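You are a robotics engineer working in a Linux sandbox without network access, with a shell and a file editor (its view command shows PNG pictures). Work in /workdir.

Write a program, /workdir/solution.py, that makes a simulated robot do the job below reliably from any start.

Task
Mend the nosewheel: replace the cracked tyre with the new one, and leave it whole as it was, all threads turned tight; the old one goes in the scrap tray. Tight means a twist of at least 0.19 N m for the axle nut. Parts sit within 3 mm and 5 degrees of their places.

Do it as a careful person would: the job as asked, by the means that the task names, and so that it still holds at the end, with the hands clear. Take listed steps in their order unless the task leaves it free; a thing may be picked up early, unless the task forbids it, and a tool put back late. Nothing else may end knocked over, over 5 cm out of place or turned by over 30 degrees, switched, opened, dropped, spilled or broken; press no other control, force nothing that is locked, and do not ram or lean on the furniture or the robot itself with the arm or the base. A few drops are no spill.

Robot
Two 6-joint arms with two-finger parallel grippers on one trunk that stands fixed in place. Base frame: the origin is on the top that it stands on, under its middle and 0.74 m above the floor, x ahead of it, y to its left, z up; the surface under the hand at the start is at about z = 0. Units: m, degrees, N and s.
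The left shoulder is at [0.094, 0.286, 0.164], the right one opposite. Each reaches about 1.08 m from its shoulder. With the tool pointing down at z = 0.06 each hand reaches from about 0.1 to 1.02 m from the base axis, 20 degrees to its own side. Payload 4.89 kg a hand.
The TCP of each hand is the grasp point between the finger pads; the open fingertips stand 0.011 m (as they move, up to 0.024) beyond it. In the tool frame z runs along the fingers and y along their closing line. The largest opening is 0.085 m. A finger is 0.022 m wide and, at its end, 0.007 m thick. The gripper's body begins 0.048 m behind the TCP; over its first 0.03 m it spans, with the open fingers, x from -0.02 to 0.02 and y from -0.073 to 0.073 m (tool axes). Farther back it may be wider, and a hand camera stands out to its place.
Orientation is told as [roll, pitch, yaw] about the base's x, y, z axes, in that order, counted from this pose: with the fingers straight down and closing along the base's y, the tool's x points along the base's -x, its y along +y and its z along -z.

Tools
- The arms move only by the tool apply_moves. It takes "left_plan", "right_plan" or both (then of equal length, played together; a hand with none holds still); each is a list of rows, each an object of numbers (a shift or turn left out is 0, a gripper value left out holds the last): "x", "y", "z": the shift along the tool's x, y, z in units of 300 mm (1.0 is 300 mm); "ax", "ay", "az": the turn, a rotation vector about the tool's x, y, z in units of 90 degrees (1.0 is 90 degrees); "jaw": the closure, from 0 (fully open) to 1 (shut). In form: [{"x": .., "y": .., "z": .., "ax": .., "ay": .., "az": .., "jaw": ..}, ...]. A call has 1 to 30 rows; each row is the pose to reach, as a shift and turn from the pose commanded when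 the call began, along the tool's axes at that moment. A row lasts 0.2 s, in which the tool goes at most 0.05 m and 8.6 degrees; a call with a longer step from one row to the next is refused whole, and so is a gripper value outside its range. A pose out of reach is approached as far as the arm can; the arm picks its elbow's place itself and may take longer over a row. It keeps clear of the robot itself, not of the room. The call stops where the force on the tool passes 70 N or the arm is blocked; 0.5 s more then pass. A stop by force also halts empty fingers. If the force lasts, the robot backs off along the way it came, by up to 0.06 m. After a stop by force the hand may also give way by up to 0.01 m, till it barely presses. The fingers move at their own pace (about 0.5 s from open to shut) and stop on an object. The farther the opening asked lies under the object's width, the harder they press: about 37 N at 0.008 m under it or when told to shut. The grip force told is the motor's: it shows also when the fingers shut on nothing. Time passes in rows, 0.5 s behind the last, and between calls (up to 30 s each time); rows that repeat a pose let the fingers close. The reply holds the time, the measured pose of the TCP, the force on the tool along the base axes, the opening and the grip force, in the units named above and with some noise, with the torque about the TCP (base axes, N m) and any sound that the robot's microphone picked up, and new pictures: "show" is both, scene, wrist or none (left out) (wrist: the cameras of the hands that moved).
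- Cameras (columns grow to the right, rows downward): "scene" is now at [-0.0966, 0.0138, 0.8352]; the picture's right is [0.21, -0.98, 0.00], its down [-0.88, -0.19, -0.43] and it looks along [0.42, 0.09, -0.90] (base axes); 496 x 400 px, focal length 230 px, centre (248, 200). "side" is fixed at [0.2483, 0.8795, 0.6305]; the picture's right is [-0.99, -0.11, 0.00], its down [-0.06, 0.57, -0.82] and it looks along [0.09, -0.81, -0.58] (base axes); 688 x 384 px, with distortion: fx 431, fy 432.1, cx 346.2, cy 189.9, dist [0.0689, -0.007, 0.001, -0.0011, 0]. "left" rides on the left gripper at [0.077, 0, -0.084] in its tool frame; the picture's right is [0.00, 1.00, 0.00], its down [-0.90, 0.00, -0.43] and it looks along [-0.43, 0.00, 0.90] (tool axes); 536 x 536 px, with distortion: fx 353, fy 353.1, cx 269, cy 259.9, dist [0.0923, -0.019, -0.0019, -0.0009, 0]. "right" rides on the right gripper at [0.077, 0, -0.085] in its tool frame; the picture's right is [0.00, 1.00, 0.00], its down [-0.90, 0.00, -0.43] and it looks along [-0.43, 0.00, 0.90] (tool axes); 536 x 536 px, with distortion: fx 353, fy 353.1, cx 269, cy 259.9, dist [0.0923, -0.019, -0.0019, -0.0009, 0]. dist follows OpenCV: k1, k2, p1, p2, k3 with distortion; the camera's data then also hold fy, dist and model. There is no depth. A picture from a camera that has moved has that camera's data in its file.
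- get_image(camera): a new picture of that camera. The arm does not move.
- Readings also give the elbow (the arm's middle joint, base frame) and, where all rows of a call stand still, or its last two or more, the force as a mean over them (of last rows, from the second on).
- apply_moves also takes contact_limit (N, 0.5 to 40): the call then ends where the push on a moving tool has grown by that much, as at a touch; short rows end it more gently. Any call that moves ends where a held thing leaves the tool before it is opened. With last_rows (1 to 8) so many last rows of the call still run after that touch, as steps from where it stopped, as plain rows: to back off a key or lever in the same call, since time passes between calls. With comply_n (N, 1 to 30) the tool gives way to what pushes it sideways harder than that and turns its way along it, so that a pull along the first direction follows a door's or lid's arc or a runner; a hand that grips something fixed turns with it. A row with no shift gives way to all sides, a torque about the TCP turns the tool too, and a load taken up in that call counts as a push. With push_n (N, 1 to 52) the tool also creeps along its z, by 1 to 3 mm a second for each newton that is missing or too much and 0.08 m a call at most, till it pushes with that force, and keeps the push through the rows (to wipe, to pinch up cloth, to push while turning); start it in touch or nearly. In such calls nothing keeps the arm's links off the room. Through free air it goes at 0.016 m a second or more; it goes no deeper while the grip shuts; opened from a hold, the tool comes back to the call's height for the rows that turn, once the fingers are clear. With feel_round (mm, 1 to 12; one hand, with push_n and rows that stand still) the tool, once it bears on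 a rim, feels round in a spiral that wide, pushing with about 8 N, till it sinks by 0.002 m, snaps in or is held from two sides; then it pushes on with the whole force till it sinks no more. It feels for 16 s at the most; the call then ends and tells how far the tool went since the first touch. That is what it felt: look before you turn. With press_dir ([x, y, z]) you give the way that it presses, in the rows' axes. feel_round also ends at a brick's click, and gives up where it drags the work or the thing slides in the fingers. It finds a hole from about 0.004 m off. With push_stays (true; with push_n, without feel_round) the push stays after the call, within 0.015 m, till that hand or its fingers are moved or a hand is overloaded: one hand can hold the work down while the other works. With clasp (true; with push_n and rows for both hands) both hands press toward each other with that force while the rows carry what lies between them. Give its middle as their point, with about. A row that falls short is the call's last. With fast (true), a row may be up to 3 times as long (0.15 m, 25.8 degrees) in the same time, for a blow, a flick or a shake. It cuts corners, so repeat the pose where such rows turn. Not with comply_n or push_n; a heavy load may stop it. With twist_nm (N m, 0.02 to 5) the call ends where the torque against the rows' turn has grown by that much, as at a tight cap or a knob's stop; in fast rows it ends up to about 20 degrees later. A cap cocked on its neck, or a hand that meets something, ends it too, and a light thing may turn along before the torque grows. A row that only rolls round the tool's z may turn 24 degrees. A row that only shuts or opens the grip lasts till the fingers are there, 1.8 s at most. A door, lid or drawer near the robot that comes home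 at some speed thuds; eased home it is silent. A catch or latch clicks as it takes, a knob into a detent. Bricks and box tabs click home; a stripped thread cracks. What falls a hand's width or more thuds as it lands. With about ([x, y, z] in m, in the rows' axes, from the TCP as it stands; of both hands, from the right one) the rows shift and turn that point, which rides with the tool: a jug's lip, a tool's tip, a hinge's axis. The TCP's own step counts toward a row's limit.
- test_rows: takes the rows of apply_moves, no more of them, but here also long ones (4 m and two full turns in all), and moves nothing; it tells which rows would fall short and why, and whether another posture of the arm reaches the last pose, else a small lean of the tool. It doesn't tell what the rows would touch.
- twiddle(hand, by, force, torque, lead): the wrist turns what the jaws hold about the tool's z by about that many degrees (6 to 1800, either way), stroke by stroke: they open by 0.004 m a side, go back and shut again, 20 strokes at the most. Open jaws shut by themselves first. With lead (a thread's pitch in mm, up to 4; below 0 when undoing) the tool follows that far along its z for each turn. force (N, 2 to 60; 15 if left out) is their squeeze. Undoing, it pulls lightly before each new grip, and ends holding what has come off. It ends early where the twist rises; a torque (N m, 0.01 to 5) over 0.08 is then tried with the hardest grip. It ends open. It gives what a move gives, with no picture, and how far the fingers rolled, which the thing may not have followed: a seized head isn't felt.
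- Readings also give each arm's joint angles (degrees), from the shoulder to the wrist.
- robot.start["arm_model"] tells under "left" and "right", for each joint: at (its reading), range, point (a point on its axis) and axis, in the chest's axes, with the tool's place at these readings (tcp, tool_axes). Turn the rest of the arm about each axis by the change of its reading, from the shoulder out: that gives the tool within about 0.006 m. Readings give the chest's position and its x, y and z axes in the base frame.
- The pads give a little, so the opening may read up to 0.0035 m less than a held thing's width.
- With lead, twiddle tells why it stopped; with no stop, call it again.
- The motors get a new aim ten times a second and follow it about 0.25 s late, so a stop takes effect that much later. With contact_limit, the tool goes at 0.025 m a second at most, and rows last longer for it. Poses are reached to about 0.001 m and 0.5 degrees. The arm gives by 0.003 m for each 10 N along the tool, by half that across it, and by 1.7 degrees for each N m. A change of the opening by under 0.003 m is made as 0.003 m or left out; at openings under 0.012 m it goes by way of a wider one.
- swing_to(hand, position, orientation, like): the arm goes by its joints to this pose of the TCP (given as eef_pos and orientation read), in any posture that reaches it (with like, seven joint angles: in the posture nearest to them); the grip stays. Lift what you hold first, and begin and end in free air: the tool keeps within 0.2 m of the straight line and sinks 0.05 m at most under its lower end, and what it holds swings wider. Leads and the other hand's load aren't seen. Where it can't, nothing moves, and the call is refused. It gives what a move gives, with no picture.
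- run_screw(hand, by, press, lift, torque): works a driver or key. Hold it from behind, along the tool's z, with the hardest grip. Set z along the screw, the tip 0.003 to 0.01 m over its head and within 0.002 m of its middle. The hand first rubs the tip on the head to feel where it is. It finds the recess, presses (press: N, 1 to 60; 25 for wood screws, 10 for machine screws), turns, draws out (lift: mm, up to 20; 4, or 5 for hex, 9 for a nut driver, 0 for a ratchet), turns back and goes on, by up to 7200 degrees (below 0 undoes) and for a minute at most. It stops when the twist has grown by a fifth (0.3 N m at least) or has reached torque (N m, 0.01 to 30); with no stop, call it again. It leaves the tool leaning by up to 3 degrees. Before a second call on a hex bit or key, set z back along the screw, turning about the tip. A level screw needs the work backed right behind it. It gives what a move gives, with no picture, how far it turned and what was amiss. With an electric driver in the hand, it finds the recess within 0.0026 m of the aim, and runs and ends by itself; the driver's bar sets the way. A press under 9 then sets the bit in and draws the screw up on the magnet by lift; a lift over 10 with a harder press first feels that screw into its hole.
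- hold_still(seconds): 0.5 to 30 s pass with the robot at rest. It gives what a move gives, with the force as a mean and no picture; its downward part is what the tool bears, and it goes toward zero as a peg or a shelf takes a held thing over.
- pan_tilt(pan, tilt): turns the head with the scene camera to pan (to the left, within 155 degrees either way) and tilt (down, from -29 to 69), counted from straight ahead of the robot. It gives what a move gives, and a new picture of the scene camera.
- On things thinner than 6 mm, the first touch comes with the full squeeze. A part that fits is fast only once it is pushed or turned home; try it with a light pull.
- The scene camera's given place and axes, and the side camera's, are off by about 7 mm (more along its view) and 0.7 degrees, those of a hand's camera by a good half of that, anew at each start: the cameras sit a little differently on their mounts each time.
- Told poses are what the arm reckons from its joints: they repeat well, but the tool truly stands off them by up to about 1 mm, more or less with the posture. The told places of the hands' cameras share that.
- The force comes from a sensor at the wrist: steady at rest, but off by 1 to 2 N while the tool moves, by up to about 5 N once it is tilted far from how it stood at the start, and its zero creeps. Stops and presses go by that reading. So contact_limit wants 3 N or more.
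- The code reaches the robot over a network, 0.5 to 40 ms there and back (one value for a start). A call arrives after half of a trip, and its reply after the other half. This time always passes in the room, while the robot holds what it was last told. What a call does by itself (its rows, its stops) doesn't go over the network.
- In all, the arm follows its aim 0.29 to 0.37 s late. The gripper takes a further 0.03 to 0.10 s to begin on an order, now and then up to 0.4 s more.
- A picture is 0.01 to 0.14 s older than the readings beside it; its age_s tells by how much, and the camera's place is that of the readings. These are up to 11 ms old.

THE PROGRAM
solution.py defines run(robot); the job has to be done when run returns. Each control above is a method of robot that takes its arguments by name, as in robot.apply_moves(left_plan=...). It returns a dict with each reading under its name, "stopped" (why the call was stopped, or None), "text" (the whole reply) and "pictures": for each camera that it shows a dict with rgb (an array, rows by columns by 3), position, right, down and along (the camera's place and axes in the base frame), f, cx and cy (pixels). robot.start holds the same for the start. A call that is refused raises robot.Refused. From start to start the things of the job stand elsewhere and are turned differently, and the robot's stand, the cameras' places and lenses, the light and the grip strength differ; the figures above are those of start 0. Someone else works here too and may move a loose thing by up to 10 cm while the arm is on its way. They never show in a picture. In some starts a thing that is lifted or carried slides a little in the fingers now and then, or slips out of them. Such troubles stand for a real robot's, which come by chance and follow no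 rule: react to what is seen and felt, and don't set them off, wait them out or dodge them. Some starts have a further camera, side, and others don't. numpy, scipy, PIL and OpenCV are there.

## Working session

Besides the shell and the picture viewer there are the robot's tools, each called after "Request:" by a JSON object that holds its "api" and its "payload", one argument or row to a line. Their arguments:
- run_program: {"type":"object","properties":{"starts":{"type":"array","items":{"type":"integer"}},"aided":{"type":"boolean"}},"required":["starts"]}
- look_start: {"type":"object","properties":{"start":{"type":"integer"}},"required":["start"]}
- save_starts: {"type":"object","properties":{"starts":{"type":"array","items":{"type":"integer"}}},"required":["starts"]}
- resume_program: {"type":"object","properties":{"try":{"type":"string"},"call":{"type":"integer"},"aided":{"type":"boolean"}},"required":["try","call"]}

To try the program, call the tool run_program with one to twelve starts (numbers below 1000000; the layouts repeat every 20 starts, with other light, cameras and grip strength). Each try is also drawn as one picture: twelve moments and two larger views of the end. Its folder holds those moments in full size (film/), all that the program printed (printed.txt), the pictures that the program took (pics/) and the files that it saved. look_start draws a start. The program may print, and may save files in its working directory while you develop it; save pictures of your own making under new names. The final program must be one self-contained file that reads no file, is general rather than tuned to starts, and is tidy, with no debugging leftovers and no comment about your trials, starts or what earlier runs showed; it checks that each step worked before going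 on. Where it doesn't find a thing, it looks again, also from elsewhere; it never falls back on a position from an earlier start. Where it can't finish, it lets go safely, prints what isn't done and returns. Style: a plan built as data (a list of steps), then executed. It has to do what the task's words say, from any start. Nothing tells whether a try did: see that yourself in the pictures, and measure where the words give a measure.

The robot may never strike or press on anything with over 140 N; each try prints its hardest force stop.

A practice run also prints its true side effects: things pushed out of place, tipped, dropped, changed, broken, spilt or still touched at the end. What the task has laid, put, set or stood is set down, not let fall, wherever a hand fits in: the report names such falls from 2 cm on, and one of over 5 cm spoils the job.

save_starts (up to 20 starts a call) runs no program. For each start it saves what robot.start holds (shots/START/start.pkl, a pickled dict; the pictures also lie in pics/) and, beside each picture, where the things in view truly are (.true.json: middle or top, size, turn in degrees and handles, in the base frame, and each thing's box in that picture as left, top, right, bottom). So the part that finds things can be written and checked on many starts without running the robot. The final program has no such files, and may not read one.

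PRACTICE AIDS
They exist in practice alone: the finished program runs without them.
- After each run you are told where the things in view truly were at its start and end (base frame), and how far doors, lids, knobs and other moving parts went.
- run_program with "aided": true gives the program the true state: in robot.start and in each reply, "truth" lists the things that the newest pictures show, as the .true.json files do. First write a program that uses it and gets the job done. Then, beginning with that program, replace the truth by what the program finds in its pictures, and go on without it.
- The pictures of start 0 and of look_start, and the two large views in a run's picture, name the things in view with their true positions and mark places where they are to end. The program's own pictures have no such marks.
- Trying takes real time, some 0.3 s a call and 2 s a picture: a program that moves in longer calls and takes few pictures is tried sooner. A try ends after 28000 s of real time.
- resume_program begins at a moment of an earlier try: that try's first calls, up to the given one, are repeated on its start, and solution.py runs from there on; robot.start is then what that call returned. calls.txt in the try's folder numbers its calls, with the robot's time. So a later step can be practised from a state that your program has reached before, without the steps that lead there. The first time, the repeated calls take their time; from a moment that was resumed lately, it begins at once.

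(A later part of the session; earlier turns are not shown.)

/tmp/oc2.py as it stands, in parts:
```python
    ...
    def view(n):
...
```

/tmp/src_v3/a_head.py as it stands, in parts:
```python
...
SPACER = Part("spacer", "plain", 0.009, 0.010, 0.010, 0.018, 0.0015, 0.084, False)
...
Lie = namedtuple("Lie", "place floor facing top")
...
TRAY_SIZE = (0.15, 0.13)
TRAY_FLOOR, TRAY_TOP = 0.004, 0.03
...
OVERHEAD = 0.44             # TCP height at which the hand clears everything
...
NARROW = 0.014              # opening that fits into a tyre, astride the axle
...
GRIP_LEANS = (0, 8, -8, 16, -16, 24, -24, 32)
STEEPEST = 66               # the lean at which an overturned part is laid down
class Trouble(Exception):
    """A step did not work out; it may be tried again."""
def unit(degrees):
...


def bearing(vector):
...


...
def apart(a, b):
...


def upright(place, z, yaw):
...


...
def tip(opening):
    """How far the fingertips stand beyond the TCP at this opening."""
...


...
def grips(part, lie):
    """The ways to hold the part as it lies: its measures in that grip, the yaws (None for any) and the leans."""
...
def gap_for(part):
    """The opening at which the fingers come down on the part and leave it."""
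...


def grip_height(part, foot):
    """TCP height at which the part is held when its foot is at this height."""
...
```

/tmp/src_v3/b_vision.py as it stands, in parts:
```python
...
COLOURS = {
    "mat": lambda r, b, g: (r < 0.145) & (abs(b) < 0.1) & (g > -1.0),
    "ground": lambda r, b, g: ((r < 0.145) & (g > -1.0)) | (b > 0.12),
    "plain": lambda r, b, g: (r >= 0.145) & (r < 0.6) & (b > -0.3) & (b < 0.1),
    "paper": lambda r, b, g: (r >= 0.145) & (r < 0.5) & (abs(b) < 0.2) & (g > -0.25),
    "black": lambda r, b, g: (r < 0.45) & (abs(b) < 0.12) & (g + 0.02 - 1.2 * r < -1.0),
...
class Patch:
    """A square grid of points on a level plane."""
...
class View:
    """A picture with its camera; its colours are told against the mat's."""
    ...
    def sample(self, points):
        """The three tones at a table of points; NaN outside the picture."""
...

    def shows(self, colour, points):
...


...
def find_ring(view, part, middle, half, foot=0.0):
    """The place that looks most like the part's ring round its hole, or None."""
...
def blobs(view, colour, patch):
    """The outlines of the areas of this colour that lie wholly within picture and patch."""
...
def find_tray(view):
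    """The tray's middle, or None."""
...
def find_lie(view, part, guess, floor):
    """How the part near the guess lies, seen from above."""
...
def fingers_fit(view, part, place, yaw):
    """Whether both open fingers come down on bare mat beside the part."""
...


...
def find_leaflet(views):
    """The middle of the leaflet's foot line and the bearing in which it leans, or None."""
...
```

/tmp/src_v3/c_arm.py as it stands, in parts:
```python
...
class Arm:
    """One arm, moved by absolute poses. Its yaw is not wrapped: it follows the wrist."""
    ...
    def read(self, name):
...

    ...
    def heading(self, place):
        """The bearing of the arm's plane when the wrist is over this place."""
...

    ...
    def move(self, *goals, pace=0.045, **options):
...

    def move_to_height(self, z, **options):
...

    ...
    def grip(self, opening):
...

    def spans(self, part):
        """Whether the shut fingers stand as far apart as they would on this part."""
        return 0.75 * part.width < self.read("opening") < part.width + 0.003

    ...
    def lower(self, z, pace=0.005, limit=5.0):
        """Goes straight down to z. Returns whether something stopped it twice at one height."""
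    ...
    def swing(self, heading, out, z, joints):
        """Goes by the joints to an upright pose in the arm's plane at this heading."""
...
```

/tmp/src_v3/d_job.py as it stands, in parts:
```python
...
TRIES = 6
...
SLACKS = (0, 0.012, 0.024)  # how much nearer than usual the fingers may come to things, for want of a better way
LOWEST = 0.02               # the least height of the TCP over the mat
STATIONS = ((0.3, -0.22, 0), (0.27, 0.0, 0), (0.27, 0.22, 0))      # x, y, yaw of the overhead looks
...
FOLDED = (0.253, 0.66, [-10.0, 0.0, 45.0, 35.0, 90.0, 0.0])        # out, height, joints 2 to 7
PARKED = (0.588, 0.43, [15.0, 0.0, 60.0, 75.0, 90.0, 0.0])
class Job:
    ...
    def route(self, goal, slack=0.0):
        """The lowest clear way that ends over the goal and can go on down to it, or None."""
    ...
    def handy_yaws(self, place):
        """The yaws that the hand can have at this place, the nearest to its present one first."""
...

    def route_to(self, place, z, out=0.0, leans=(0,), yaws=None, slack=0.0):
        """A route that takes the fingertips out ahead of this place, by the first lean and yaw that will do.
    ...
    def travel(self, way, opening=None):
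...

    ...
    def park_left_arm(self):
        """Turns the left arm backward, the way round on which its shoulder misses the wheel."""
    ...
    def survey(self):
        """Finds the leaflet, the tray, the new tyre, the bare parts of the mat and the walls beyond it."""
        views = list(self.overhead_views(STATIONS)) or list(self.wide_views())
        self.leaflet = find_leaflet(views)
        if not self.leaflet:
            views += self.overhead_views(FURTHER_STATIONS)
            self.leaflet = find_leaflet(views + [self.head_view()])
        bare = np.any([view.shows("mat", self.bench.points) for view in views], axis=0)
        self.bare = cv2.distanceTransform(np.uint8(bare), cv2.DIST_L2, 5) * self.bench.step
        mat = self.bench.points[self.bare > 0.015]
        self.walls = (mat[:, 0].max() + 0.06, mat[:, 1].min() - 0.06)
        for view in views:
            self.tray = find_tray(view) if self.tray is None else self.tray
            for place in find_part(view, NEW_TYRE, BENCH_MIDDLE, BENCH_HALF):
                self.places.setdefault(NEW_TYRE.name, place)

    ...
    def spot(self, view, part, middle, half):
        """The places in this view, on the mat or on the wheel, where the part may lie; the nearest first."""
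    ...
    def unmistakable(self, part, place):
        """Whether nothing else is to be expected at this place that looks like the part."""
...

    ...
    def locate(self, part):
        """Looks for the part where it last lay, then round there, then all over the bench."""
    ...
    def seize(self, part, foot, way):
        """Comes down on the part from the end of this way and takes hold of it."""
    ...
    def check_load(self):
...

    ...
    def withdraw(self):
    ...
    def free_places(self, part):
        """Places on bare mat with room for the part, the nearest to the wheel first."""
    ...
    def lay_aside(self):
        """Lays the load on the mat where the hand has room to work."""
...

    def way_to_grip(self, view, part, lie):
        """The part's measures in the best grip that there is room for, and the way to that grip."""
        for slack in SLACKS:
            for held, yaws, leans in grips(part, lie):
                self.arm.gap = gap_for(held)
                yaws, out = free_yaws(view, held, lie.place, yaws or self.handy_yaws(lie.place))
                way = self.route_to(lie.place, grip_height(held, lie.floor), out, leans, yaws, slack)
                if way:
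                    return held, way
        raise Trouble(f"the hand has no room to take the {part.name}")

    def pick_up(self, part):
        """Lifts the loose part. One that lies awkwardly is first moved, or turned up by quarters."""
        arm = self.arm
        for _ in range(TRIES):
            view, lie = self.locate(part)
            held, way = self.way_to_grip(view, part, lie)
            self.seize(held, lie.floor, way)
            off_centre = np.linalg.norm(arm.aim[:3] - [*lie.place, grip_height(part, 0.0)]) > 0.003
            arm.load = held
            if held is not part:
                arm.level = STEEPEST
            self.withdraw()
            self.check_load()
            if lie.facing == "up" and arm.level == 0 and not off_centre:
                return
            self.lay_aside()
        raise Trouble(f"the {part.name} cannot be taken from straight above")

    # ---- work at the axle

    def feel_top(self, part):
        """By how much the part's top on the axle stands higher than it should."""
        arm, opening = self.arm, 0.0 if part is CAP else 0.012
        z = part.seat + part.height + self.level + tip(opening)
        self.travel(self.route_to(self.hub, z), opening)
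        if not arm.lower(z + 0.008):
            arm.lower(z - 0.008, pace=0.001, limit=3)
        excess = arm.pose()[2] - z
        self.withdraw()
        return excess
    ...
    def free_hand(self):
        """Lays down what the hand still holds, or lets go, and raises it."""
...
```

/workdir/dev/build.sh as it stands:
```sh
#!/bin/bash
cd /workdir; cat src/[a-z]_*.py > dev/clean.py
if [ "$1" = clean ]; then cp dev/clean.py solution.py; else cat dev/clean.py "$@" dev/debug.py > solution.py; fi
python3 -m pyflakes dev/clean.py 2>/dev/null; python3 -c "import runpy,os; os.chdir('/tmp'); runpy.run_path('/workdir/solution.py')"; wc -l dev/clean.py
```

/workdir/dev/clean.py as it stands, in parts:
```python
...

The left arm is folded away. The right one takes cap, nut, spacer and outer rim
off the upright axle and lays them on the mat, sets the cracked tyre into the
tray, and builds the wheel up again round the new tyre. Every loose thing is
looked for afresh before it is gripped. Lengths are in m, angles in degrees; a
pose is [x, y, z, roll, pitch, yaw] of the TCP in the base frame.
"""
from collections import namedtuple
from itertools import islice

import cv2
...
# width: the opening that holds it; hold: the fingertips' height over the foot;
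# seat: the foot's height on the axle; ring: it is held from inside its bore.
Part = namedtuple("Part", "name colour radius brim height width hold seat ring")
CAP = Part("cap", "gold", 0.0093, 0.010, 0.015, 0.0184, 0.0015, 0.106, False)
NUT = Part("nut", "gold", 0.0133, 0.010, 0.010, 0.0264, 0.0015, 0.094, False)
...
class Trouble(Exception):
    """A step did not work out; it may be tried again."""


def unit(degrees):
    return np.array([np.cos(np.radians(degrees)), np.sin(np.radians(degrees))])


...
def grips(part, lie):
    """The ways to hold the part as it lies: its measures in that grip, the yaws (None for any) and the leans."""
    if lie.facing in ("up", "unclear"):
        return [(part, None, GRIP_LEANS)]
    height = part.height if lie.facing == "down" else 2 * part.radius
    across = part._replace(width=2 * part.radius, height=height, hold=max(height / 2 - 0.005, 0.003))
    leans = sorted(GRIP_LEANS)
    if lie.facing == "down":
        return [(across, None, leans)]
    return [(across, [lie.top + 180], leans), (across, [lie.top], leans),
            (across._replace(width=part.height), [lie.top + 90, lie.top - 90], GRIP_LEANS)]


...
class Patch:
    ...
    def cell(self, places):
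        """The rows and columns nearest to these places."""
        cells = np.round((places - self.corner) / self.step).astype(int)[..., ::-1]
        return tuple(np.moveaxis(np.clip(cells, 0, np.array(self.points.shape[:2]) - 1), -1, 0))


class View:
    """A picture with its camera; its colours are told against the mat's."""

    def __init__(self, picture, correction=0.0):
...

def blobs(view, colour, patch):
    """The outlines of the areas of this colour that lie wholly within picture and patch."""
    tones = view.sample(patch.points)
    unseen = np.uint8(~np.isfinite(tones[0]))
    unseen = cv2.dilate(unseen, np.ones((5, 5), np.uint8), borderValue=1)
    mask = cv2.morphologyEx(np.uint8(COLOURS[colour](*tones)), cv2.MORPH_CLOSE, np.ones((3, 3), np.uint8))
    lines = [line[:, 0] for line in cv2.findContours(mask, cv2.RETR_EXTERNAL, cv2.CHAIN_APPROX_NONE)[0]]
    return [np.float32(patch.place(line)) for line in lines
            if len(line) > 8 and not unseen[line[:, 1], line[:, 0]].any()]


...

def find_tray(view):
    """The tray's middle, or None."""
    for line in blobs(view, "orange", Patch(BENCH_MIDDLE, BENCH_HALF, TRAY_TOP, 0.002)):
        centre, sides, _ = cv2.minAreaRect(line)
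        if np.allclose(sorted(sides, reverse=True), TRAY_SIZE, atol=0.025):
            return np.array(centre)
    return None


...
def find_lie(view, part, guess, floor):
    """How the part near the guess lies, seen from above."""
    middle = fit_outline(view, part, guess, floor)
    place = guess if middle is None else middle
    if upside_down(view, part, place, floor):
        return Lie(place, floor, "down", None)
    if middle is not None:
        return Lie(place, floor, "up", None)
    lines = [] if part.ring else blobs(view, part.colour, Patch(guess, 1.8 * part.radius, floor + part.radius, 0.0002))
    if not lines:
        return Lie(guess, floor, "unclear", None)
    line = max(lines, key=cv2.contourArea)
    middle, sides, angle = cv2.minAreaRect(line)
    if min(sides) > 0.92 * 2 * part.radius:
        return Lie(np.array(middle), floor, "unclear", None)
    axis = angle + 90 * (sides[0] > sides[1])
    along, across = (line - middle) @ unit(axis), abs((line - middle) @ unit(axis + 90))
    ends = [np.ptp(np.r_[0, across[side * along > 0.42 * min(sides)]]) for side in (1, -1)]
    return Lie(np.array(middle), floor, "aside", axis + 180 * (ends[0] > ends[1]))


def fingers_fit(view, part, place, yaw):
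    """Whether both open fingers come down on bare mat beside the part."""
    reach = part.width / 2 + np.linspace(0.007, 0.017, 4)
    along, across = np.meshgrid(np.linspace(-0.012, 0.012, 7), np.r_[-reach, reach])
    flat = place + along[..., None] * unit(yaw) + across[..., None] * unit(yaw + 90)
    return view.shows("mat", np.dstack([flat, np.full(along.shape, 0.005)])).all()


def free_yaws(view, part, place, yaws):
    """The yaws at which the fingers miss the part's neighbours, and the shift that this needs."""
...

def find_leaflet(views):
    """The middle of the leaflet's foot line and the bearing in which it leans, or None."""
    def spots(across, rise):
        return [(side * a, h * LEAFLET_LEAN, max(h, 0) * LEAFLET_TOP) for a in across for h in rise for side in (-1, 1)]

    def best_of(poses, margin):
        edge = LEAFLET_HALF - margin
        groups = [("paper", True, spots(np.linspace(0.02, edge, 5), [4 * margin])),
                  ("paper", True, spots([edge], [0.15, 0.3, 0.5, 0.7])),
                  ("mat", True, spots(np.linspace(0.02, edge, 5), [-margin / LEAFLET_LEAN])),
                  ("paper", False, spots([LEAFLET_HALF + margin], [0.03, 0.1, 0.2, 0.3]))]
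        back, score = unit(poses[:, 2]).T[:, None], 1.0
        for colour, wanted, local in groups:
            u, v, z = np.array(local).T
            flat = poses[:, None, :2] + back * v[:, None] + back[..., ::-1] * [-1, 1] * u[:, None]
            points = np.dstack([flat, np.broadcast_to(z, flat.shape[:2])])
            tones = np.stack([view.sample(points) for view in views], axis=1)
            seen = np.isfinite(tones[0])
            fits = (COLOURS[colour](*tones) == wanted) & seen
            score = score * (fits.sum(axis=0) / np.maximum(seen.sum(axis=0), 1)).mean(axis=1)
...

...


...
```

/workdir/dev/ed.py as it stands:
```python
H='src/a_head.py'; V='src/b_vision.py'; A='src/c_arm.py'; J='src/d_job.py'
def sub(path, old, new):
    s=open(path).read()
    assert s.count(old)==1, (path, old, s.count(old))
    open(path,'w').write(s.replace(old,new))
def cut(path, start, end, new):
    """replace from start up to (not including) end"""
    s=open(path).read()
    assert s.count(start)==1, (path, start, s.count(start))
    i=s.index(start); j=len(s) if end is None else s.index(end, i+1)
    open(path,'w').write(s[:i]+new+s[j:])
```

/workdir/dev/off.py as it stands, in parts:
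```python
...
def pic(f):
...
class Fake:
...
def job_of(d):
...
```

```bash
cd /workdir && for d in runs/024_start74 runs/028_start100; do grep -n -A34 "=== DROP cracked" $d/log.txt | cut -c1-210 | grep -v "^.*>free_hand" | head -36; done
```

```text
328:=== DROP cracked tyre 6.7 [ 176. -214.  170.]
329-   #260 r t361.5 p[176.0 -214.1 171.3] o[-0.4 8.0 -33.0] F[-0.7 0.2 0.2] Mz0.0 w29.3 g0   
330-!scrap DROP
332-   #261 PIC 15 tyre[179 266 14]t0 outer rim[220 0 14]t0 axle spacer[241 190 5]t0 axle nut[235 65 5]t0 axle cap[255 129 8]t0 cracked tyre[162 -131 34]t38 scrap tray[169 -224 15]t0
333-   #262 r t362.6 p[176.0 -214.1 171.2] o[-0.4 8.0 -33.0] F[-0.8 0.3 0.5] Mz0.0 w14.5 g0   
334->scrap  cracked tyre
335->locate_tray 
336-   #264 r t364.4 p[170.8 -211.1 330.9] o[-0.4 -0.2 -33.4] F[-0.4 -0.4 0.5] Mz-0.02 w14.5 g0   
337-   #265 PIC 16 tyre[179 266 14]t0 outer rim[220 0 14]t0 axle spacer[241 190 5]t0 axle nut[235 65 5]t0 axle cap[255 129 8]t0 cracked tyre[162 -131 34]t38 scrap tray[169 -224 15]t0
338->find_tray 
339-<find_tray [167.0 -222.0]
340-<locate_tray 
341->fetch  cracked tyre
342->foot_on_axle  cracked tyre
343-   #267 r t367.0 p[181.6 98.8 218.7] o[-0.2 -0.1 -37.1] F[-0.7 -0.8 0.8] Mz0.02 w14.5 g0   
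344-   #268 PIC 17 inner rim[140 130 49]t0 tyre[179 266 14]t0 outer rim[220 0 14]t0 axle spacer[241 190 5]t0 axle nut[235 65 5]t0 axle cap[255 129 8]t0 cracked tyre[162 -131 34]t38 scrap tray[169 -224 15]t0
345->pick_up  cracked tyre
346->locate  cracked tyre
347->examine  cracked tyre [176.0 -214.1]
348-   #270 r t369.6 p[219.2 -243.6 170.4] o[-0.5 -0.1 -34.2] F[-1.0 0.1 0.5] Mz0.02 w14.5 g0   
349-   #271 PIC 18 tyre[179 266 14]t0 outer rim[220 0 14]t0 axle spacer[241 190 5]t0 axle nut[235 65 5]t0 axle cap[255 129 8]t0 cracked tyre[162 -131 34]t38 scrap tray[169 -224 15]t0
350-   #273 r t371.4 p[173.6 -212.8 300.3] o[-0.5 -0.1 -34.2] F[-0.6 -0.1 0.2] Mz0.01 w14.5 g0   
351-   #274 PIC 19 tyre[179 266 14]t0 outer rim[220 0 14]t0 axle spacer[241 190 5]t0 axle nut[235 65 5]t0 axle cap[255 129 8]t0 cracked tyre[162 -131 34]t38 scrap tray[169 -224 15]t0
352->examine  cracked tyre [166.0 -130.1]
353-   #276 r t373.3 p[211.2 -157.4 170.5] o[-0.2 -0.3 -30.9] F[-0.3 -0.5 1.4] Mz0.02 w14.5 g0   
354-   #277 PIC 20 tyre[179 266 14]t0 outer rim[220 0 14]t0 axle spacer[241 190 5]t0 axle nut[235 65 5]t0 axle cap[255 129 8]t0 cracked tyre[162 -131 34]t38 scrap tray[169 -224 15]t0
355->find_lie  cracked tyre [166.0 -134.1] 0.0000
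356-<find_lie ([166.0 -134.1],0.0000,unclear,None)
357-<examine (,([166.0 -134.1],0.0000,unclear,None))
358-<locate (,([166.0 -134.1],0.0000,unclear,None))
359->way_to_grip   cracked tyre ([166.0 -134.1],0.0000,unclear,None)
360-<way_to_grip (cracked tyre,([210.7 -156.7 170.0],[201.7 -152.2 170.0],[192.8 -147.7 170.0],[183.9 -143.2 170.0]))
361->seize  cracked tyre 0.0000 ([210.7 -156.7 170.0],[201.7 -152.2 170.0],[192.8 -147.7 170.0],[183.9 -143.2 170.0])
362-   #279 r t374.7 p[166.0 -134.7 170.5] o[-0.2 -0.4 -31.4] F[-0.5 -0.4 0.6] Mz0.0 w14.5 g0   
239:=== DROP cracked tyre 6.1 [262. -85. 170.]
240-   #187 r t292.2 p[262.5 -84.8 170.2] o[0.0 0.1 86.5] F[-0.3 0.2 -0.7] Mz-0.01 w29.9 g0   
241-!scrap DROP
243-   #188 PIC 10 inner rim[240 180 49]t0 tyre[316 383 14]t0 outer rim[340 245 14]t0 axle nut[355 180 5]t0 axle cap[335 115 8]t0 cracked tyre[255 -115 40]t138 scrap tray[271 -176 15]t0
244-   #189 r t293.3 p[262.5 -84.8 170.2] o[0.0 0.1 86.5] F[-0.3 0.1 -0.4] Mz-0.01 w14.0 g0   
245->scrap  cracked tyre
246->locate_tray 
247-   #191 r t295.2 p[271.4 -175.9 330.1] o[0.1 0.1 85.4] F[-0.3 -0.1 -0.6] Mz-0.03 w14.0 g0   
248-   #192 PIC 11 inner rim[240 180 49]t0 tyre[316 383 14]t0 outer rim[340 245 14]t0 axle nut[355 180 5]t0 axle cap[335 115 8]t0 cracked tyre[255 -115 40]t138 scrap tray[271 -176 15]t0
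249->find_tray 
250-<find_tray [272.0 -179.0]
251-<locate_tray 
252->fetch  cracked tyre
253->foot_on_axle  cracked tyre
254-   #194 r t298.2 p[238.9 231.5 219.6] o[0.2 0.2 90.8] F[0.0 -0.2 -0.3] Mz-0.01 w14.0 g0   
255-   #195 PIC 12 inner rim[240 180 49]t0 tyre[316 383 14]t0 outer rim[340 245 14]t0 axle spacer[240 295 5]t0 axle nut[355 180 5]t0 axle cap[335 115 8]t0 cracked tyre[255 -115 40]t138
256->pick_up  cracked tyre
257->locate  cracked tyre
258->examine  cracked tyre [262.5 -84.8]
259-   #197 r t300.6 p[268.2 -33.8 170.1] o[0.0 -0.1 83.8] F[0.1 0.3 -0.4] Mz-0.01 w14.0 g0   
260-   #198 PIC 13 inner rim[240 180 49]t0 tyre[316 383 14]t0 outer rim[340 245 14]t0 axle nut[355 180 5]t0 axle cap[335 115 8]t0 cracked tyre[255 -115 40]t138 scrap tray[271 -176 15]t0
261-   #200 r t301.7 p[263.0 -61.7 170.3] o[0.0 -0.1 81.2] F[0.1 0.2 -1.1] Mz-0.01 w14.0 g0   
262-   #201 PIC 14 tyre[316 383 14]t0 outer rim[340 245 14]t0 axle nut[355 180 5]t0 axle cap[335 115 8]t0 cracked tyre[255 -115 40]t138 scrap tray[271 -176 15]t0
263->find_lie  cracked tyre [256.5 -110.8] 0.0000
264-<find_lie ([256.5 -110.8],0.0000,unclear,None)
265-<examine (,([256.5 -110.8],0.0000,unclear,None))
266-<locate (,([256.5 -110.8],0.0000,unclear,None))
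267->way_to_grip   cracked tyre ([256.5 -110.8],0.0000,unclear,None)
268-<way_to_grip (cracked tyre,([262.6 -61.4 170.0],[261.4 -71.3 170.0],[260.2 -81.2 170.0],[258.9 -91.1 170.0]))
269->seize  cracked tyre 0.0000 ([262.6 -61.4 170.0],[261.4 -71.3 170.0],[260.2 -81.2 170.0],[258.9 -91.1 170.0])
270-   #203 r t303.1 p[256.7 -111.2 169.8] o[0.0 -0.1 81.2] F[0.0 0.3 -0.1] Mz-0.01 w14.0 g0   
271-   #204 r t307.5 p[257.1 -110.7 85.4] o[0.2 -0.1 81.2] F[-0.8 0.1 1.2] Mz-0.01 w14.0 g0 conta=7 STOP  the force on the tool changed by as much as  
272-   #205 r t308.6 p[257.3 -110.2 85.4] o[0.1 -0.1 81.2] F[-0.3 -0.1 1.4] Mz-0.01 w14.0 g0 conta=7 STOP  the force on the tool changed by as much as  
273-!seize the fingers met something above the cracked tyre
```

```bash
cd /workdir && cat > /tmp/e1.py <<'EOF'
exec(open('dev/ed.py').read())
cut(V,'def blobs(view, colour, patch):','def find_tray(view):','''def blobs(view, colour, patch, widest=None):
    """The outlines of the areas of this colour that lie wholly within picture and patch.

    With widest, whatever is wider than that is cut away first, which parts a small thing from what it touches."""
    tones = view.sample(patch.points)
    unseen = np.uint8(~np.isfinite(tones[0]))
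    unseen = cv2.dilate(unseen, np.ones((5, 5), np.uint8), borderValue=1)
    mask = cv2.morphologyEx(np.uint8(COLOURS[colour](*tones)), cv2.MORPH_CLOSE, np.ones((3, 3), np.uint8))
    if widest:
        cores = patch.depth(~COLOURS["mat"](*tones)) > widest / 2
        mask &= patch.depth(~cores) > widest / 2 + 0.001
    lines = [line[:, 0] for line in cv2.findContours(mask, cv2.RETR_EXTERNAL, cv2.CHAIN_APPROX_NONE)[0]]
    return [np.float32(patch.place(line)) for line in lines
            if len(line) > 8 and not unseen[line[:, 1], line[:, 0]].any()]


def outlines(view, part, patch):
    """Outlines of the small part's colour and size, each with the middle, sides and angle of its box."""
    for widest, least in () if part.ring else ((None, 1.6), (4 * part.radius, 1.2)):
        for line in blobs(view, part.colour, patch, widest):
            middle, sides, angle = cv2.minAreaRect(line)
            if least * part.radius < max(sides) < 2 * part.radius + 0.7 * part.height:
                if min(sides) > 0.7 * part.height:
                    yield line, np.array(middle), sides, angle


def find_part(view, part, middle, half, foot=0.0):
    """The places in this view that look like the part, the nearest to the middle first."""
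    patch, places = Patch(middle, half, foot + part.height / 2, 0.001), []
    for place in [found[1] for found in outlines(view, part, patch)] + [find_ring(view, part, middle, half, foot)]:
        if place is not None and all(apart(place, other) > part.radius for other in places):
            places.append(place)
    return sorted(places, key=lambda place: apart(place, middle))


''')
sub(V,'''        return tuple(np.moveaxis(np.clip(cells, 0, np.array(self.points.shape[:2]) - 1), -1, 0))
''','''        return tuple(np.moveaxis(np.clip(cells, 0, np.array(self.points.shape[:2]) - 1), -1, 0))

    def depth(self, area):
        """How far each point lies within the area."""
        return cv2.distanceTransform(np.uint8(area), cv2.DIST_L2, 5) * np.float64(self.step)
''')
cut(V,'    lines = [] if part.ring else blobs(view, part.colour, Patch(guess, 1.8','    axis = angle + 90','''    patch = Patch(guess, 4 * part.radius, floor + part.radius, part.radius / 45)
    near = [found for found in outlines(view, part, patch) if apart(found[1], guess) < part.radius]
    if not near:
        return Lie(guess, floor, "unclear", None)
    line, middle, sides, angle = near[0]
    if min(sides) > 0.92 * 2 * part.radius:
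        return Lie(middle, floor, "unclear", None)
''')
sub(V,'return Lie(np.array(middle), floor, "aside"','return Lie(middle, floor, "aside"')
sub(J,'''        bare = np.any([view.shows("mat", self.bench.points) for view in views], axis=0)
        self.bare = cv2.distanceTransform(np.uint8(bare), cv2.DIST_L2, 5) * self.bench.step
''','''        self.bare = self.bench.depth(np.any([view.shows("mat", self.bench.points) for view in views], axis=0))
''')
EOF
python3 /tmp/e1.py && cat > /tmp/t1.py <<'EOF'
exec(open('dev/off.py').read())
d='runs/029_start2005'; job,T=job_of(d)
print(job.leaflet)
for f in sorted(glob.glob(d+'/pics/3[0-4]*.png')):
    v=View(pic(f)); t0=time.time()
    pl=job.spot(v,SPACER,np.array([0.4,0.15]),0.3)
    print(f[-14:], np.round(v.position,2), [(np.round(p*1e3).tolist(), bool(job.unmistakable(SPACER,p))) for p in pl], f'{time.time()-t0:.1f}s')
    for p in pl[:1]:
        if apart(p,(0.402,0.153))<0.02: print('    ',find_lie(v,SPACER,p,0.0), [np.round(np.array(o[2])*1e3,1) for o in outlines(v,SPACER,Patch(p,0.036,0.009,0.0002))])
EOF
python3 /tmp/t1.py
```

```text
(array([0.41333333, 0.25766667]), np.float64(-2.5))
/308_right.png [0.24 0.23 0.26] [([242.0, 392.0], True)] 0.2s
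/311_right.png [0.24 0.15 0.39] [([396.0, 149.0], True), ([435.0, 222.0], False), ([444.0, 241.0], False)] 0.2s
     Lie(place=array([0.39497542, 0.14966267]), floor=0.0, facing='aside', top=np.float64(86.12140655517578)) [array([12.2, 13.9])]
/315_right.png [0.1  0.33 0.28] [] 0.2s
/319_right.png [ 0.22 -0.22  0.53] [([399.0, 161.0], True), ([239.0, 64.0], False)] 0.2s
     Lie(place=array([0.39793321, 0.15787531]), floor=0.0, facing='aside', top=np.float64(176.02062225341797)) [array([23.3, 12. ])]
/322_right.png [0.24 0.06 0.26] [([399.0, 160.0], True), ([238.0, 64.0], False)] 0.2s
     Lie(place=array([0.39658645, 0.15852191]), floor=0.0, facing='aside', top=np.float64(177.95455169677734)) [array([17., 13.])]
/325_right.png [0.19 0.   0.53] [([399.0, 158.0], True)] 0.2s
     Lie(place=array([0.39697018, 0.15733737]), floor=0.0, facing='aside', top=np.float64(177.85248565673828)) [array([16. , 12.7])]
/328_right.png [0.19 0.22 0.52] [([398.0, 157.0], True), ([443.0, 242.0], False), ([236.0, 63.0], False), ([237.0, 292.0], False)] 0.2s
     Lie(place=array([0.39628711, 0.1571352 ]), floor=0.0, facing='aside', top=np.float64(177.35741424560547)) [array([13.4, 13.3])]
/331_right.png [0.27 0.13 0.53] [([395.0, 153.0], True), ([436.0, 91.0], False), ([436.0, 242.0], False)] 0.2s
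     Lie(place=array([0.3945497 , 0.15167627]), floor=0.0, facing='aside', top=np.float64(267.1845397949219)) [array([12.8, 14.1])]
/334_right.png [0.1  0.33 0.28] [] 0.2s
/339_right.png [0.35 0.1  0.53] [([404.0, 149.0], True), ([414.0, 126.0], False), ([418.0, 74.0], False), ([243.0, 55.0], False)] 0.2s
     Lie(place=array([0.40311641, 0.14841984]), floor=0.0, facing='aside', top=np.float64(86.12140655517578)) [array([12.5, 14.2])]
/343_right.png [ 0.3  -0.07  0.53] [] 0.2s
/344_scene.png [-0.1   0.03  0.84] [([240.0, 62.0], False)] 0.2s
```

```bash
cd /workdir && cat > /tmp/e2.py <<'EOF'
exec(open('dev/ed.py').read())
sub(H,'''from itertools import islice
''','''from itertools import islice, product
''')
sub(H,'''The left arm is folded away. The right one takes cap, nut, spacer and outer rim
off the upright axle and lays them on the mat, sets the cracked tyre into the
tray, and builds the wheel up again round the new tyre. Every loose thing is
looked for afresh before it is gripped. Lengths are in m, angles in degrees; a
pose is [x, y, z, roll, pitch, yaw] of the TCP in the base frame.
''','''The right arm takes cap, nut, spacer and outer rim off the upright axle and lays
them on the mat, sets the cracked tyre into the tray, and builds the wheel up
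again round the new tyre. The left arm is folded away, and only brings what the
right one cannot get at. Every loose thing is looked for afresh before it is
gripped. Lengths are in m, angles in degrees; a pose is [x, y, z, roll, pitch,
yaw] of the TCP in the base frame.
''')
sub(H,'''# seat: the foot's height on the axle; ring: it is held from inside its bore.
Part = namedtuple("Part", "name colour radius brim height width hold seat ring")
''','''# seat: the foot's height on the axle; ring: it is held from inside its bore;
# least: the share of the width below which the fingers have missed it.
Part = namedtuple("Part", "name colour radius brim height width hold seat ring least", defaults=[0.75])
''')
sub(H,'''    """A step did not work out; it may be tried again."""
''','''    """A step did not work out; it may be tried again."""


class OutOfReach(Trouble):
    """The working hand cannot see a loose part or get at it."""
''')
sub(H,'''    if lie.facing in ("up", "unclear"):
        return [(part, None, GRIP_LEANS)]
''','''    if lie.facing in ("up", "unclear"):
        return [(part if lie.facing == "up" else part._replace(least=0.3), None, GRIP_LEANS)]
''')
sub(A,'return 0.75 * part.width < self.read','return part.least * part.width < self.read')
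sub(V,'    if min(sides) > 0.92 * 2 * part.radius:','    if not min(sides) < 0.92 * 2 * part.radius < max(sides):')
cut(V,'def fingers_fit(view','def find_leaflet(views)','''def fingers_fit(view, part, place, yaw):
    """Whether both open fingers come down on bare mat beside the part, or stay well above it."""
    reach = part.width / 2 + np.linspace(0.007, 0.017, 4)
    along, across = np.meshgrid(np.linspace(-0.012, 0.012, 7), np.r_[-reach, reach])
    flat = place + along[..., None] * unit(yaw) + across[..., None] * unit(yaw + 90)
    return part.hold > 0.01 or view.shows("mat", np.dstack([flat, np.full(along.shape, 0.005)])).all()


''')
cut(J,'    def way_to_grip(self','    # ---- work at the axle','''    def way_to_grip(self, view, part, lie):
        """The part's measures in the best grip that there is room for, and the way to that grip."""
        shifts = (0.0,) if part.ring else SHIFTS
        for choosy, slack, (held, yaws, leans), out in product((True, False), SLACKS, grips(part, lie), shifts):
            self.arm.gap = gap_for(held)
            yaws = [yaw for yaw in yaws or self.handy_yaws(lie.place)
                    if not choosy or fingers_fit(view, held, lie.place + out * unit(yaw), yaw)]
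            way = yaws and self.route_to(lie.place, grip_height(held, lie.floor), out, leans, yaws, slack)
            if way:
                return held, way
        raise OutOfReach(f"the hand has no room to take the {part.name}")

    def brush_off_tray_wall(self, tyre, place):
        """Pushes a tyre that leans on the tray's wall down its slope, so that it lies flat."""
        arm, z = self.arm, TRAY_TOP + 0.007 + tip(0.0)
        inside = apart(place, self.tray) < max(TRAY_SIZE) / 2
        slope = unit(bearing(place - self.tray) + 180 * inside)
        arm.gap = NARROW
        self.travel(self.route_to(place - (tyre.radius + 0.02) * slope, z, leans=GRIP_LEANS), 0.0)
        arm.lower(z)
        arm.move(arm.aim + [*(tyre.radius + 0.02) * slope, 0, 0, 0, 0], pace=0.004, contact_limit=8)
        self.withdraw()

    def lift(self, part):
        """Lifts the loose part as it lies. Returns whether it is held upright and by its middle."""
        arm = self.arm
        view, lie = self.locate(part)
        if part.ring and lie.facing == "unclear" and apart(lie.place, self.tray) < 0.125:
            self.brush_off_tray_wall(part, lie.place)
            view, lie = self.locate(part)
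        held, way = self.way_to_grip(view, part, lie)
        self.seize(held, lie.floor, way)
        centred = np.linalg.norm(arm.aim[:3] - [*lie.place, grip_height(part, 0.0)]) < 0.003
        arm.load = held
        if lie.facing in ("down", "aside"):
            arm.level = STEEPEST
        self.withdraw()
        self.check_load()
        return lie.facing == "up" and arm.level == 0 and centred

    def bring_near(self, part):
        """Has the left hand lay the part where the right one has room to take it."""
        handy = [place for place in islice(self.free_places(part), 40) if self.route_to(place, LOWEST)]
        self.travel(self.route(upright(STATIONS[0], OVERHEAD, 0)))
        self.turn_left_arm(self.left.heading(self.left.first_place))
        self.arm = self.left
        try:
            self.lift(part)
            self.lay_aside(handy)
        finally:
            self.dismiss_left_arm()

    def dismiss_left_arm(self):
        try:
            self.free_hand()
            self.arm.move_to_height(OVERHEAD, strict=False)
            self.park_left_arm()
        finally:
            self.arm = self.right

    def pick_up(self, part):
        """Lifts the loose part. One that lies awkwardly is first moved, or turned up by quarters."""
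        for _ in range(TRIES):
            try:
                if self.lift(part):
                    return
                self.lay_aside()
            except OutOfReach:
                self.bring_near(part)
        raise Trouble(f"the {part.name} cannot be taken from straight above")

''')
EOF
sed -n 1,30p runs/028_start100/log.txt | cut -c1-170; python3 - <<'EOF'
import pickle,numpy as np
for k in range(20):
    s=pickle.load(open(f'/workdir/shots/{k}/start.pkl','rb')); print(k, s['left_eef_pos'], s['left_joint angles'][0], s['right_eef_pos'])
EOF
```

```text
>raise_hands 
   #1 r t1.1 p[388.1 -24.1 439.6] o[0.0 0.0 0.0] F[0.1 -0.1 -0.7] Mz-0.02 w85.3 g0   
   #2 l t2.4 p[496.7 468.2 440.3] o[0.0 -0.1 0.1] F[0.3 0.0 -0.4] Mz-0.01 w85.3 g0   
   #3 l t4.1 p[345.3 401.4 660.3] o[-0.1 -0.2 23.9] F[0.8 0.3 0.3] Mz-0.01 w85.3 g0   
>find_wheel 
>find_wheel 
<find_wheel [225.0 178.0]
>park_left_arm 
   #4 l t6.0 p[240.4 197.4 659.8] o[0.1 0.1 -23.1] F[1.2 -0.2 0.0] Mz0.0 w85.3 g0   
   #5 l t7.8 p[18.5 136.9 659.9] o[0.1 0.0 -70.3] F[0.6 0.0 -0.5] Mz-0.01 w85.3 g0   
   #6 l t9.6 p[-176.5 258.1 660.1] o[0.3 0.0 -117.7] F[0.7 0.4 0.8] Mz0.0 w85.3 g0   
   #7 l t11.4 p[-219.2 483.7 660.1] o[0.2 0.0 -165.0] F[0.0 -0.1 0.1] Mz-0.01 w85.3 g0   
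   #8 l t13.3 p[-542.7 397.2 429.3] o[0.1 0.1 -165.0] F[-0.1 0.1 -0.3] Mz-0.01 w85.3 g0   
>survey 
   #10 r t15.2 p[299.7 -220.0 439.6] o[0.1 0.0 0.0] F[-0.3 0.3 -0.4] Mz-0.01 w85.3 g0   
   #11 PIC 1 tyre[316 383 14]t0 outer rim[240 180 70]t0 axle nut[240 180 99]t0 axle cap[240 180 113]t0 cracked tyre[240 180 57]t0 scrap tray[270 -170 15]t0
   #13 r t17.1 p[269.9 0.8 439.8] o[-0.1 0.0 0.0] F[0.0 -0.5 -0.8] Mz0.0 w85.3 g0   
   #14 PIC 2 tyre[316 383 14]t0 outer rim[240 180 70]t0 axle nut[240 180 99]t0 axle cap[240 180 113]t0 cracked tyre[240 180 57]t0
   #16 r t19.1 p[269.6 220.1 439.8] o[-0.1 0.0 0.0] F[0.2 -0.2 -0.5] Mz0.01 w85.3 g0   
   #17 PIC 3 tyre[316 383 14]t0 outer rim[240 180 70]t0 axle nut[240 180 99]t0 axle cap[240 180 113]t0 cracked tyre[240 180 57]t0
>find_leaflet (,,)
<find_leaflet ([494.9 127.3],-17.8571)
>find_tray 
<find_tray [269.0 -174.0]
>measure_wheel 
   #19 r t22.5 p[244.6 113.2 234.1] o[-0.1 -0.1 -72.8] F[0.0 0.2 -0.2] Mz0.01 w85.3 g0   
   #20 PIC 4 tyre[316 383 14]t0 outer rim[240 180 70]t0 axle nut[240 180 99]t0 axle cap[240 180 113]t0 cracked tyre[240 180 57]t0 scrap tray[270 -170 15]t0
   #22 r t25.8 p[302.6 199.0 233.8] o[-0.1 0.2 16.2] F[-0.4 -0.1 -0.2] Mz-0.01 w85.3 g0   
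   #23 PIC 5 tyre[316 383 14]t0 outer rim[240 180 70]t0 axle nut[240 180 99]t0 axle cap[240 180 113]t0 cracked tyre[240 180 57]t0 scrap tray[270 -170 15]t0
   #25 r t29.2 p[218.6 245.8 233.8] o[0.0 0.1 106.2] F[-0.5 -0.2 -0.3] Mz0.0 w85.3 g0   
0 [0.5881, 0.4174, 0.3153] -14.5 [0.4743, -0.0201, 0.3904]
1 [0.4431, 0.4313, 0.3742] -22.2 [0.4668, -0.0859, 0.385]
2 [0.561, -0.0191, 0.3156] 29.6 [0.4481, -0.443, 0.3355]
3 [0.463, 0.4993, 0.3284] -30.2 [0.3859, 0.0446, 0.3049]
4 [0.5044, 0.3511, 0.3521] -8.5 [0.4624, -0.1073, 0.392]
5 [0.5272, 0.5381, 0.3697] -30.3 [0.3853, 0.0544, 0.3982]
6 [0.4727, 0.4489, 0.3124] -22.9 [0.5574, -0.0662, 0.3177]
7 [0.5271, 0.1917, 0.338] 11.1 [0.5473, -0.3642, 0.3987]
8 [0.6514, 0.4602, 0.3134] -17.0 [0.4659, -0.0917, 0.3847]
9 [0.4435, 0.5099, 0.3256] -33.1 [0.4734, 0.0359, 0.3901]
10 [0.4292, 0.4286, 0.351] -22.6 [0.5559, -0.0766, 0.3418]
11 [0.4616, 0.1119, 0.3804] 22.1 [0.6213, -0.3337, 0.298]
12 [0.5245, 0.4001, 0.3303] -14.3 [0.5548, -0.0871, 0.3075]
13 [0.4664, 0.4111, 0.3575] -18.0 [0.5593, -0.0492, 0.3328]
14 [0.6108, 0.3812, 0.3401] -10.0 [0.5567, -0.0654, 0.3496]
15 [0.4352, 0.3537, 0.3891] -10.6 [0.4728, -0.0408, 0.3883]
16 [0.6533, 0.2812, 0.2718] 0.4 [0.3862, 0.0424, 0.402]
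17 [0.4742, 0.5702, 0.3331] -37.7 [0.5618, 0.0156, 0.3407]
18 [0.5255, 0.1945, 0.4042] 10.8 [0.5889, -0.3223, 0.3187]
19 [0.463, 0.5863, 0.4037] -40.3 [0.3844, 0.0545, 0.3319]
```

```bash
cd /workdir && python3 - <<'EOF'
s=open('/tmp/e2.py').read()
i=s.index("        self.turn_left_arm(self.left.heading(self.left.first_place))"); j=s.index("    def pick_up(self, part):\n        \"\"\"Lifts the loose part. One")
s=s[:i]+'''        self.arm = self.left
        self.turn_left_arm(self.left_home)
        self.lift(part)
        self.lay_aside(handy)
        self.free_hand()

'''+s[j:]
s+='''
sub(A,"""    def heard(self, sound):""","""    def facing(self):
        \\"\\"\\"The bearing of the arm's plane as it stands.\\"\\"\\"
        return self.sense * self.read("joint angles")[0]

    def heard(self, sound):""")
sub(J,"""LOWEST = 0.02 ""","""SHIFTS = (0, 0.006, -0.006)  # how far off its middle a small part may be gripped, for want of room
LOWEST = 0.02 """)
sub(J,"""        self.left, self.arm = Arm(robot, "left"), Arm(robot, "right")
""","""        self.left, self.right = Arm(robot, "left"), Arm(robot, "right")
        self.arm = self.right       # the one at work
        self.left_home = self.left.facing()
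""")
sub(J,"""        gaps = [self.walls[0] - flat[:, 0] - radii, flat[:, 1] - self.walls[1] - radii,
""","""        right_bound = self.walls[1] if self.arm is self.right else STATIONS[0][1] + 0.13
        gaps = [self.walls[0] - flat[:, 0] - radii, flat[:, 1] - right_bound - radii,
""")
sub(J,"""        for arm in (self.arm, self.left):
            arm.move_to_height(OVERHEAD)
        self.left.swing(self.left.sense * self.left.read("joint angles")[0], *FOLDED)
""","""        for arm in (self.right, self.left):
            arm.move_to_height(OVERHEAD)
        self.left.swing(self.left_home, *FOLDED)
""")
cut(J,"    def park_left_arm(self):","    def survey(self):","""    def turn_left_arm(self, heading):
        \\"\\"\\"Folds the left arm and turns it to this heading.\\"\\"\\"
        for step in np.linspace(self.left.facing(), heading, 5):
            self.left.swing(step, *FOLDED)

    def park_left_arm(self):
        \\"\\"\\"Turns the left arm backward, the way round on which its shoulder misses the wheel.\\"\\"\\"
        to_hub = self.hub - self.left.base
        in_the_way = np.linalg.norm(to_hub) < 0.235 and bearing(to_hub) < self.left.facing() - 90
        heading = 165.0 if in_the_way else -165.0
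        self.turn_left_arm(heading)
        self.left.swing(heading, *PARKED)

""")
sub(J,"""        raise Trouble(f"the {part.name} is not in sight")

    def locate_tray""","""        raise OutOfReach(f"the {part.name} is not in sight")

    def locate_tray""")
sub(J,"""    def lay_aside(self):
        \\"\\"\\"Lays the load on the mat where the hand has room to work.\\"\\"\\"
""","""    def lay_aside(self, places=None):
        \\"\\"\\"Lays the load on the mat where the hand has room to work; at one of these places, if any are given.\\"\\"\\"
""")
sub(J,"for place in islice(self.free_places(arm.load), 120):","for place in places or islice(self.free_places(arm.load), 120):")
sub(J,"""        \\"\\"\\"Lays down what the hand still holds, or lets go, and raises it.\\"\\"\\"
""","""        \\"\\"\\"Lays down what the hand still holds, or lets go, and raises it. The left arm then makes way again.\\"\\"\\"
""")
sub(J,"""        if arm.load:
            self.lay_aside()

""","""        if arm.load:
            self.lay_aside()
        if arm is self.left:
            arm.move_to_height(OVERHEAD, strict=False)
            self.park_left_arm()
            self.arm = self.right

""")
'''
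open('/tmp/e2.py','w').write(s)
EOF
python3 /tmp/e2.py && sed -n 1,14p src/d_job.py && dev/build.sh && python3 -c "
exec(open('dev/off.py').read())
j=Job(Fake(10)); print(j.left.base,j.left.sense,j.right.base,j.right.sense,j.left_home)"
```

```text
# ---------------------------------------------------------------- the job

TRIES = 6
CLUTTER = 0.055             # the height of what may stand where the mat is not bare
SLACKS = (0, 0.012, 0.024)  # how much nearer than usual the fingers may come to things, for want of a better way
SHIFTS = (0, 0.006, -0.006)  # how far off its middle a small part may be gripped, for want of room
LOWEST = 0.02               # the least height of the TCP over the mat
STATIONS = ((0.3, -0.22, 0), (0.27, 0.0, 0), (0.27, 0.22, 0))      # x, y, yaw of the overhead looks
FURTHER_STATIONS = ((0.3, 0.2, 70), (0.27, 0.1, 180), (0.3, -0.15, -90))
FOLDED = (0.253, 0.66, [-10.0, 0.0, 45.0, 35.0, 90.0, 0.0])        # out, height, joints 2 to 7
PARKED = (0.588, 0.43, [15.0, 0.0, 60.0, 75.0, 90.0, 0.0])


class Job:
1194 dev/clean.py
[0.06 0.42] -1.0 [ 0.06 -0.42] 1.0 22.6
```

Request:
{"api": "run_program", "payload": {
  "starts": [2005,2010],
  "aided": true
}}

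```text
start 2005: the program ran to its end; ended at 618 s after 396 calls; force stops 0; side effects: none; picture: runs/030_start2005/film.png
truly, at the start (base frame, m): tyre middle [0.112, 0.262, 0.014], turned 124.0 degrees; outer rim middle [0.24, 0.23, 0.07], turned -90.0 degrees; axle spacer middle [0.24, 0.23, 0.089], turned -90.0 degrees; axle nut middle [0.24, 0.23, 0.099], turned -90.0 degrees; axle cap middle [0.24, 0.23, 0.113], turned -90.0 degrees; cracked tyre middle [0.24, 0.23, 0.057], turned -90.0 degrees; scrap tray top [0.27, -0.12, 0.004], turned -90.0 degrees; leaflet middle [0.511, 0.25, 0.133], turned -93.0 degrees; duct tape middle [0.69, 0.68, 0.024], turned -78.0 degrees; scrap tray middle [0.27, -0.12, 0.015], turned -90.0 degrees
truly, at the end (base frame, m): tyre middle [0.24, 0.23, 0.057], turned 127.0 degrees; outer rim middle [0.24, 0.23, 0.07], turned -45.0 degrees; axle nut middle [0.24, 0.23, 0.099], turned -12.0 degrees; axle cap middle [0.24, 0.23, 0.113], turned -76.0 degrees; cracked tyre middle [0.271, -0.12, 0.018], turned -90.0 degrees; scrap tray top [0.27, -0.12, 0.004], turned -90.0 degrees; scrap tray middle [0.27, -0.12, 0.015], turned -90.0 degrees
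The nosewheel is mended.

start 2010: the program ran to its end; ended at 633 s after 411 calls; force stops 0; side effects: none; picture: runs/030_start2010/film.png
truly, at the start (base frame, m): tyre middle [0.477, 0.29, 0.014], turned 143.0 degrees; outer rim middle [0.24, 0.18, 0.07], turned -90.0 degrees; axle nut middle [0.24, 0.18, 0.099], turned -90.0 degrees; axle cap middle [0.24, 0.18, 0.113], turned -90.0 degrees; cracked tyre middle [0.24, 0.18, 0.057], turned -90.0 degrees; scrap tray top [0.27, -0.17, 0.004], turned -90.0 degrees; leaflet middle [0.526, -0.025, 0.133], turned -75.0 degrees
truly, at the end (base frame, m): tyre middle [0.24, 0.181, 0.057], turned 82.0 degrees; outer rim middle [0.24, 0.18, 0.07], turned -120.0 degrees; axle nut middle [0.24, 0.18, 0.099], turned 133.0 degrees; axle cap middle [0.24, 0.18, 0.113], turned -76.0 degrees; cracked tyre middle [0.271, -0.171, 0.018], turned -96.0 degrees; scrap tray top [0.27, -0.17, 0.004], turned -90.0 degrees; scrap tray middle [0.27, -0.17, 0.015], turned -90.0 degrees
The nosewheel is mended.
```

```bash
cd /workdir && grep -n "^!\|bring_near" runs/030_start2010/log.txt runs/030_start2005/log.txt; grep -A70 "^>fit  new tyre" runs/030_start2010/log.txt | grep -v " test " | cut -c1-130 | head -40
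```

```text
>fit  new tyre
>fetch  new tyre
>pick_up  new tyre
>lift  new tyre
>locate  new tyre
>examine  new tyre [476.0 292.0]
   #186 r t287.1 p[527.0 297.2 241.2] o[-0.1 0.0 5.2] F[0.5 -0.6 0.0] Mz0.0 w14.4 g0   
   #187 r t288.3 p[527.4 297.0 169.9] o[-0.1 -0.1 5.2] F[0.1 -0.2 0.4] Mz-0.01 w14.4 g0   
   #188 PIC 12 tyre[477 290 14]t0 outer rim[350 225 14]t0 axle nut[335 115 5]t0 axle cap[240 295 8]t0 cracked tyre[271 -171 18]t0
>find_lie  new tyre [480.0 290.0] 0.0000
<find_lie ([478.2 290.3],0.0000,up,None)
<examine (,([478.2 290.3],0.0000,up,None))
<locate (,([478.2 290.3],0.0000,up,None))
>way_to_grip   new tyre ([478.2 290.3],0.0000,up,None)
<way_to_grip (new tyre,([527.8 296.8 170.0],[523.3 296.5 170.0],[518.9 296.1 170.0],[514.5 295.7 170.0]))
>seize  new tyre 0.0000 ([527.8 296.8 170.0],[523.3 296.5 170.0],[518.9 296.1 170.0],[514.5 295.7 170.0])
   #190 r t293.1 p[483.1 292.6 169.7] o[0.0 18.5 132.1] F[0.4 -0.8 0.7] Mz0.01 w14.4 g0   
   #191 r t295.1 p[470.2 291.4 169.5] o[-0.1 24.2 170.1] F[0.5 -0.3 0.1] Mz-0.01 w14.4 g0   
   #192 r t299.8 p[469.9 291.8 70.0] o[-0.1 24.2 170.0] F[0.1 -0.7 0.7] Mz0.05 w14.4 g0 conta=7  
   #193 r t301.9 p[469.9 291.4 35.0] o[-0.2 24.2 170.0] F[0.3 -0.6 1.6] Mz0.03 w14.4 g0 conta=7  
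   #194 r t302.9 p[470.1 291.5 35.5] o[-0.2 24.2 169.9] F[1.6 -0.2 2.7] Mz0.0 w30.0 g0   
   #195 r t304.2 p[469.7 291.4 59.5] o[-0.1 24.2 170.0] F[0.5 -0.6 -1.4] Mz0.02 w30.0 g0   
   #196 r t305.4 p[469.9 291.6 169.8] o[-0.1 24.1 170.0] F[0.5 -0.5 -0.8] Mz0.01 w30.0 g0   
   #197 PIC 13 tyre[474 291 148]t0 outer rim[350 225 14]t0 axle spacer[305 276 5]t0 axle nut[335 115 5]t0 axle cap[240 295 8]t0 cr
<lift False
>lay_aside 
   #202 r t308.2 p[286.6 357.9 102.8] o[-0.2 24.1 108.7] F[-0.5 -1.3 0.5] Mz0.07 w30.0 g0   
>set_down  0.0000
   #203 r t310.1 p[286.8 357.6 73.7] o[-0.1 24.1 108.8] F[-0.1 -0.8 0.6] Mz0.03 w30.0 g0 conta=6  
   #204 r t314.8 p[287.5 357.3 43.2] o[-0.1 24.1 108.8] F[0.0 -1.4 0.4] Mz0.04 w30.0 g0 conta=3.5  
   #205 r t317.0 p[287.4 357.4 35.6] o[-0.1 24.1 108.8] F[0.0 -1.4 1.3] Mz0.05 w30.0 g0 conta=3.5 STOP  the force on the tool chan
   #206 r t318.1 p[287.4 357.4 35.6] o[-0.1 24.1 108.8] F[-0.2 -1.5 1.5] Mz0.07 w30.0 g0 conta=3.5 STOP  the force on the tool cha
   #207 r t319.4 p[287.4 357.4 35.6] o[-0.1 24.1 108.8] F[0.0 -1.2 0.9] Mz0.05 w13.9 g0   
   #208 r t320.6 p[287.6 357.3 60.3] o[-0.1 24.1 108.8] F[-0.2 -1.2 0.3] Mz0.03 w13.9 g0   
   #209 r t321.5 p[287.6 357.9 104.3] o[-0.2 24.0 108.8] F[-0.5 -1.7 0.8] Mz0.06 w13.9 g0   
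>lift  new tyre
>locate  new tyre
>examine  new tyre [290.0 349.7]
   #211 r t323.6 p[273.3 398.3 170.0] o[-0.2 -0.1 108.8] F[1.1 -0.9 0.1] Mz-0.02 w13.9 g0   
   #212 PIC 14 tyre[289 353 14]t0 outer rim[350 225 14]t0 axle spacer[305 276 5]t0 axle nut[335 115 5]t0 axle cap[240 295 8]t0 cra
```

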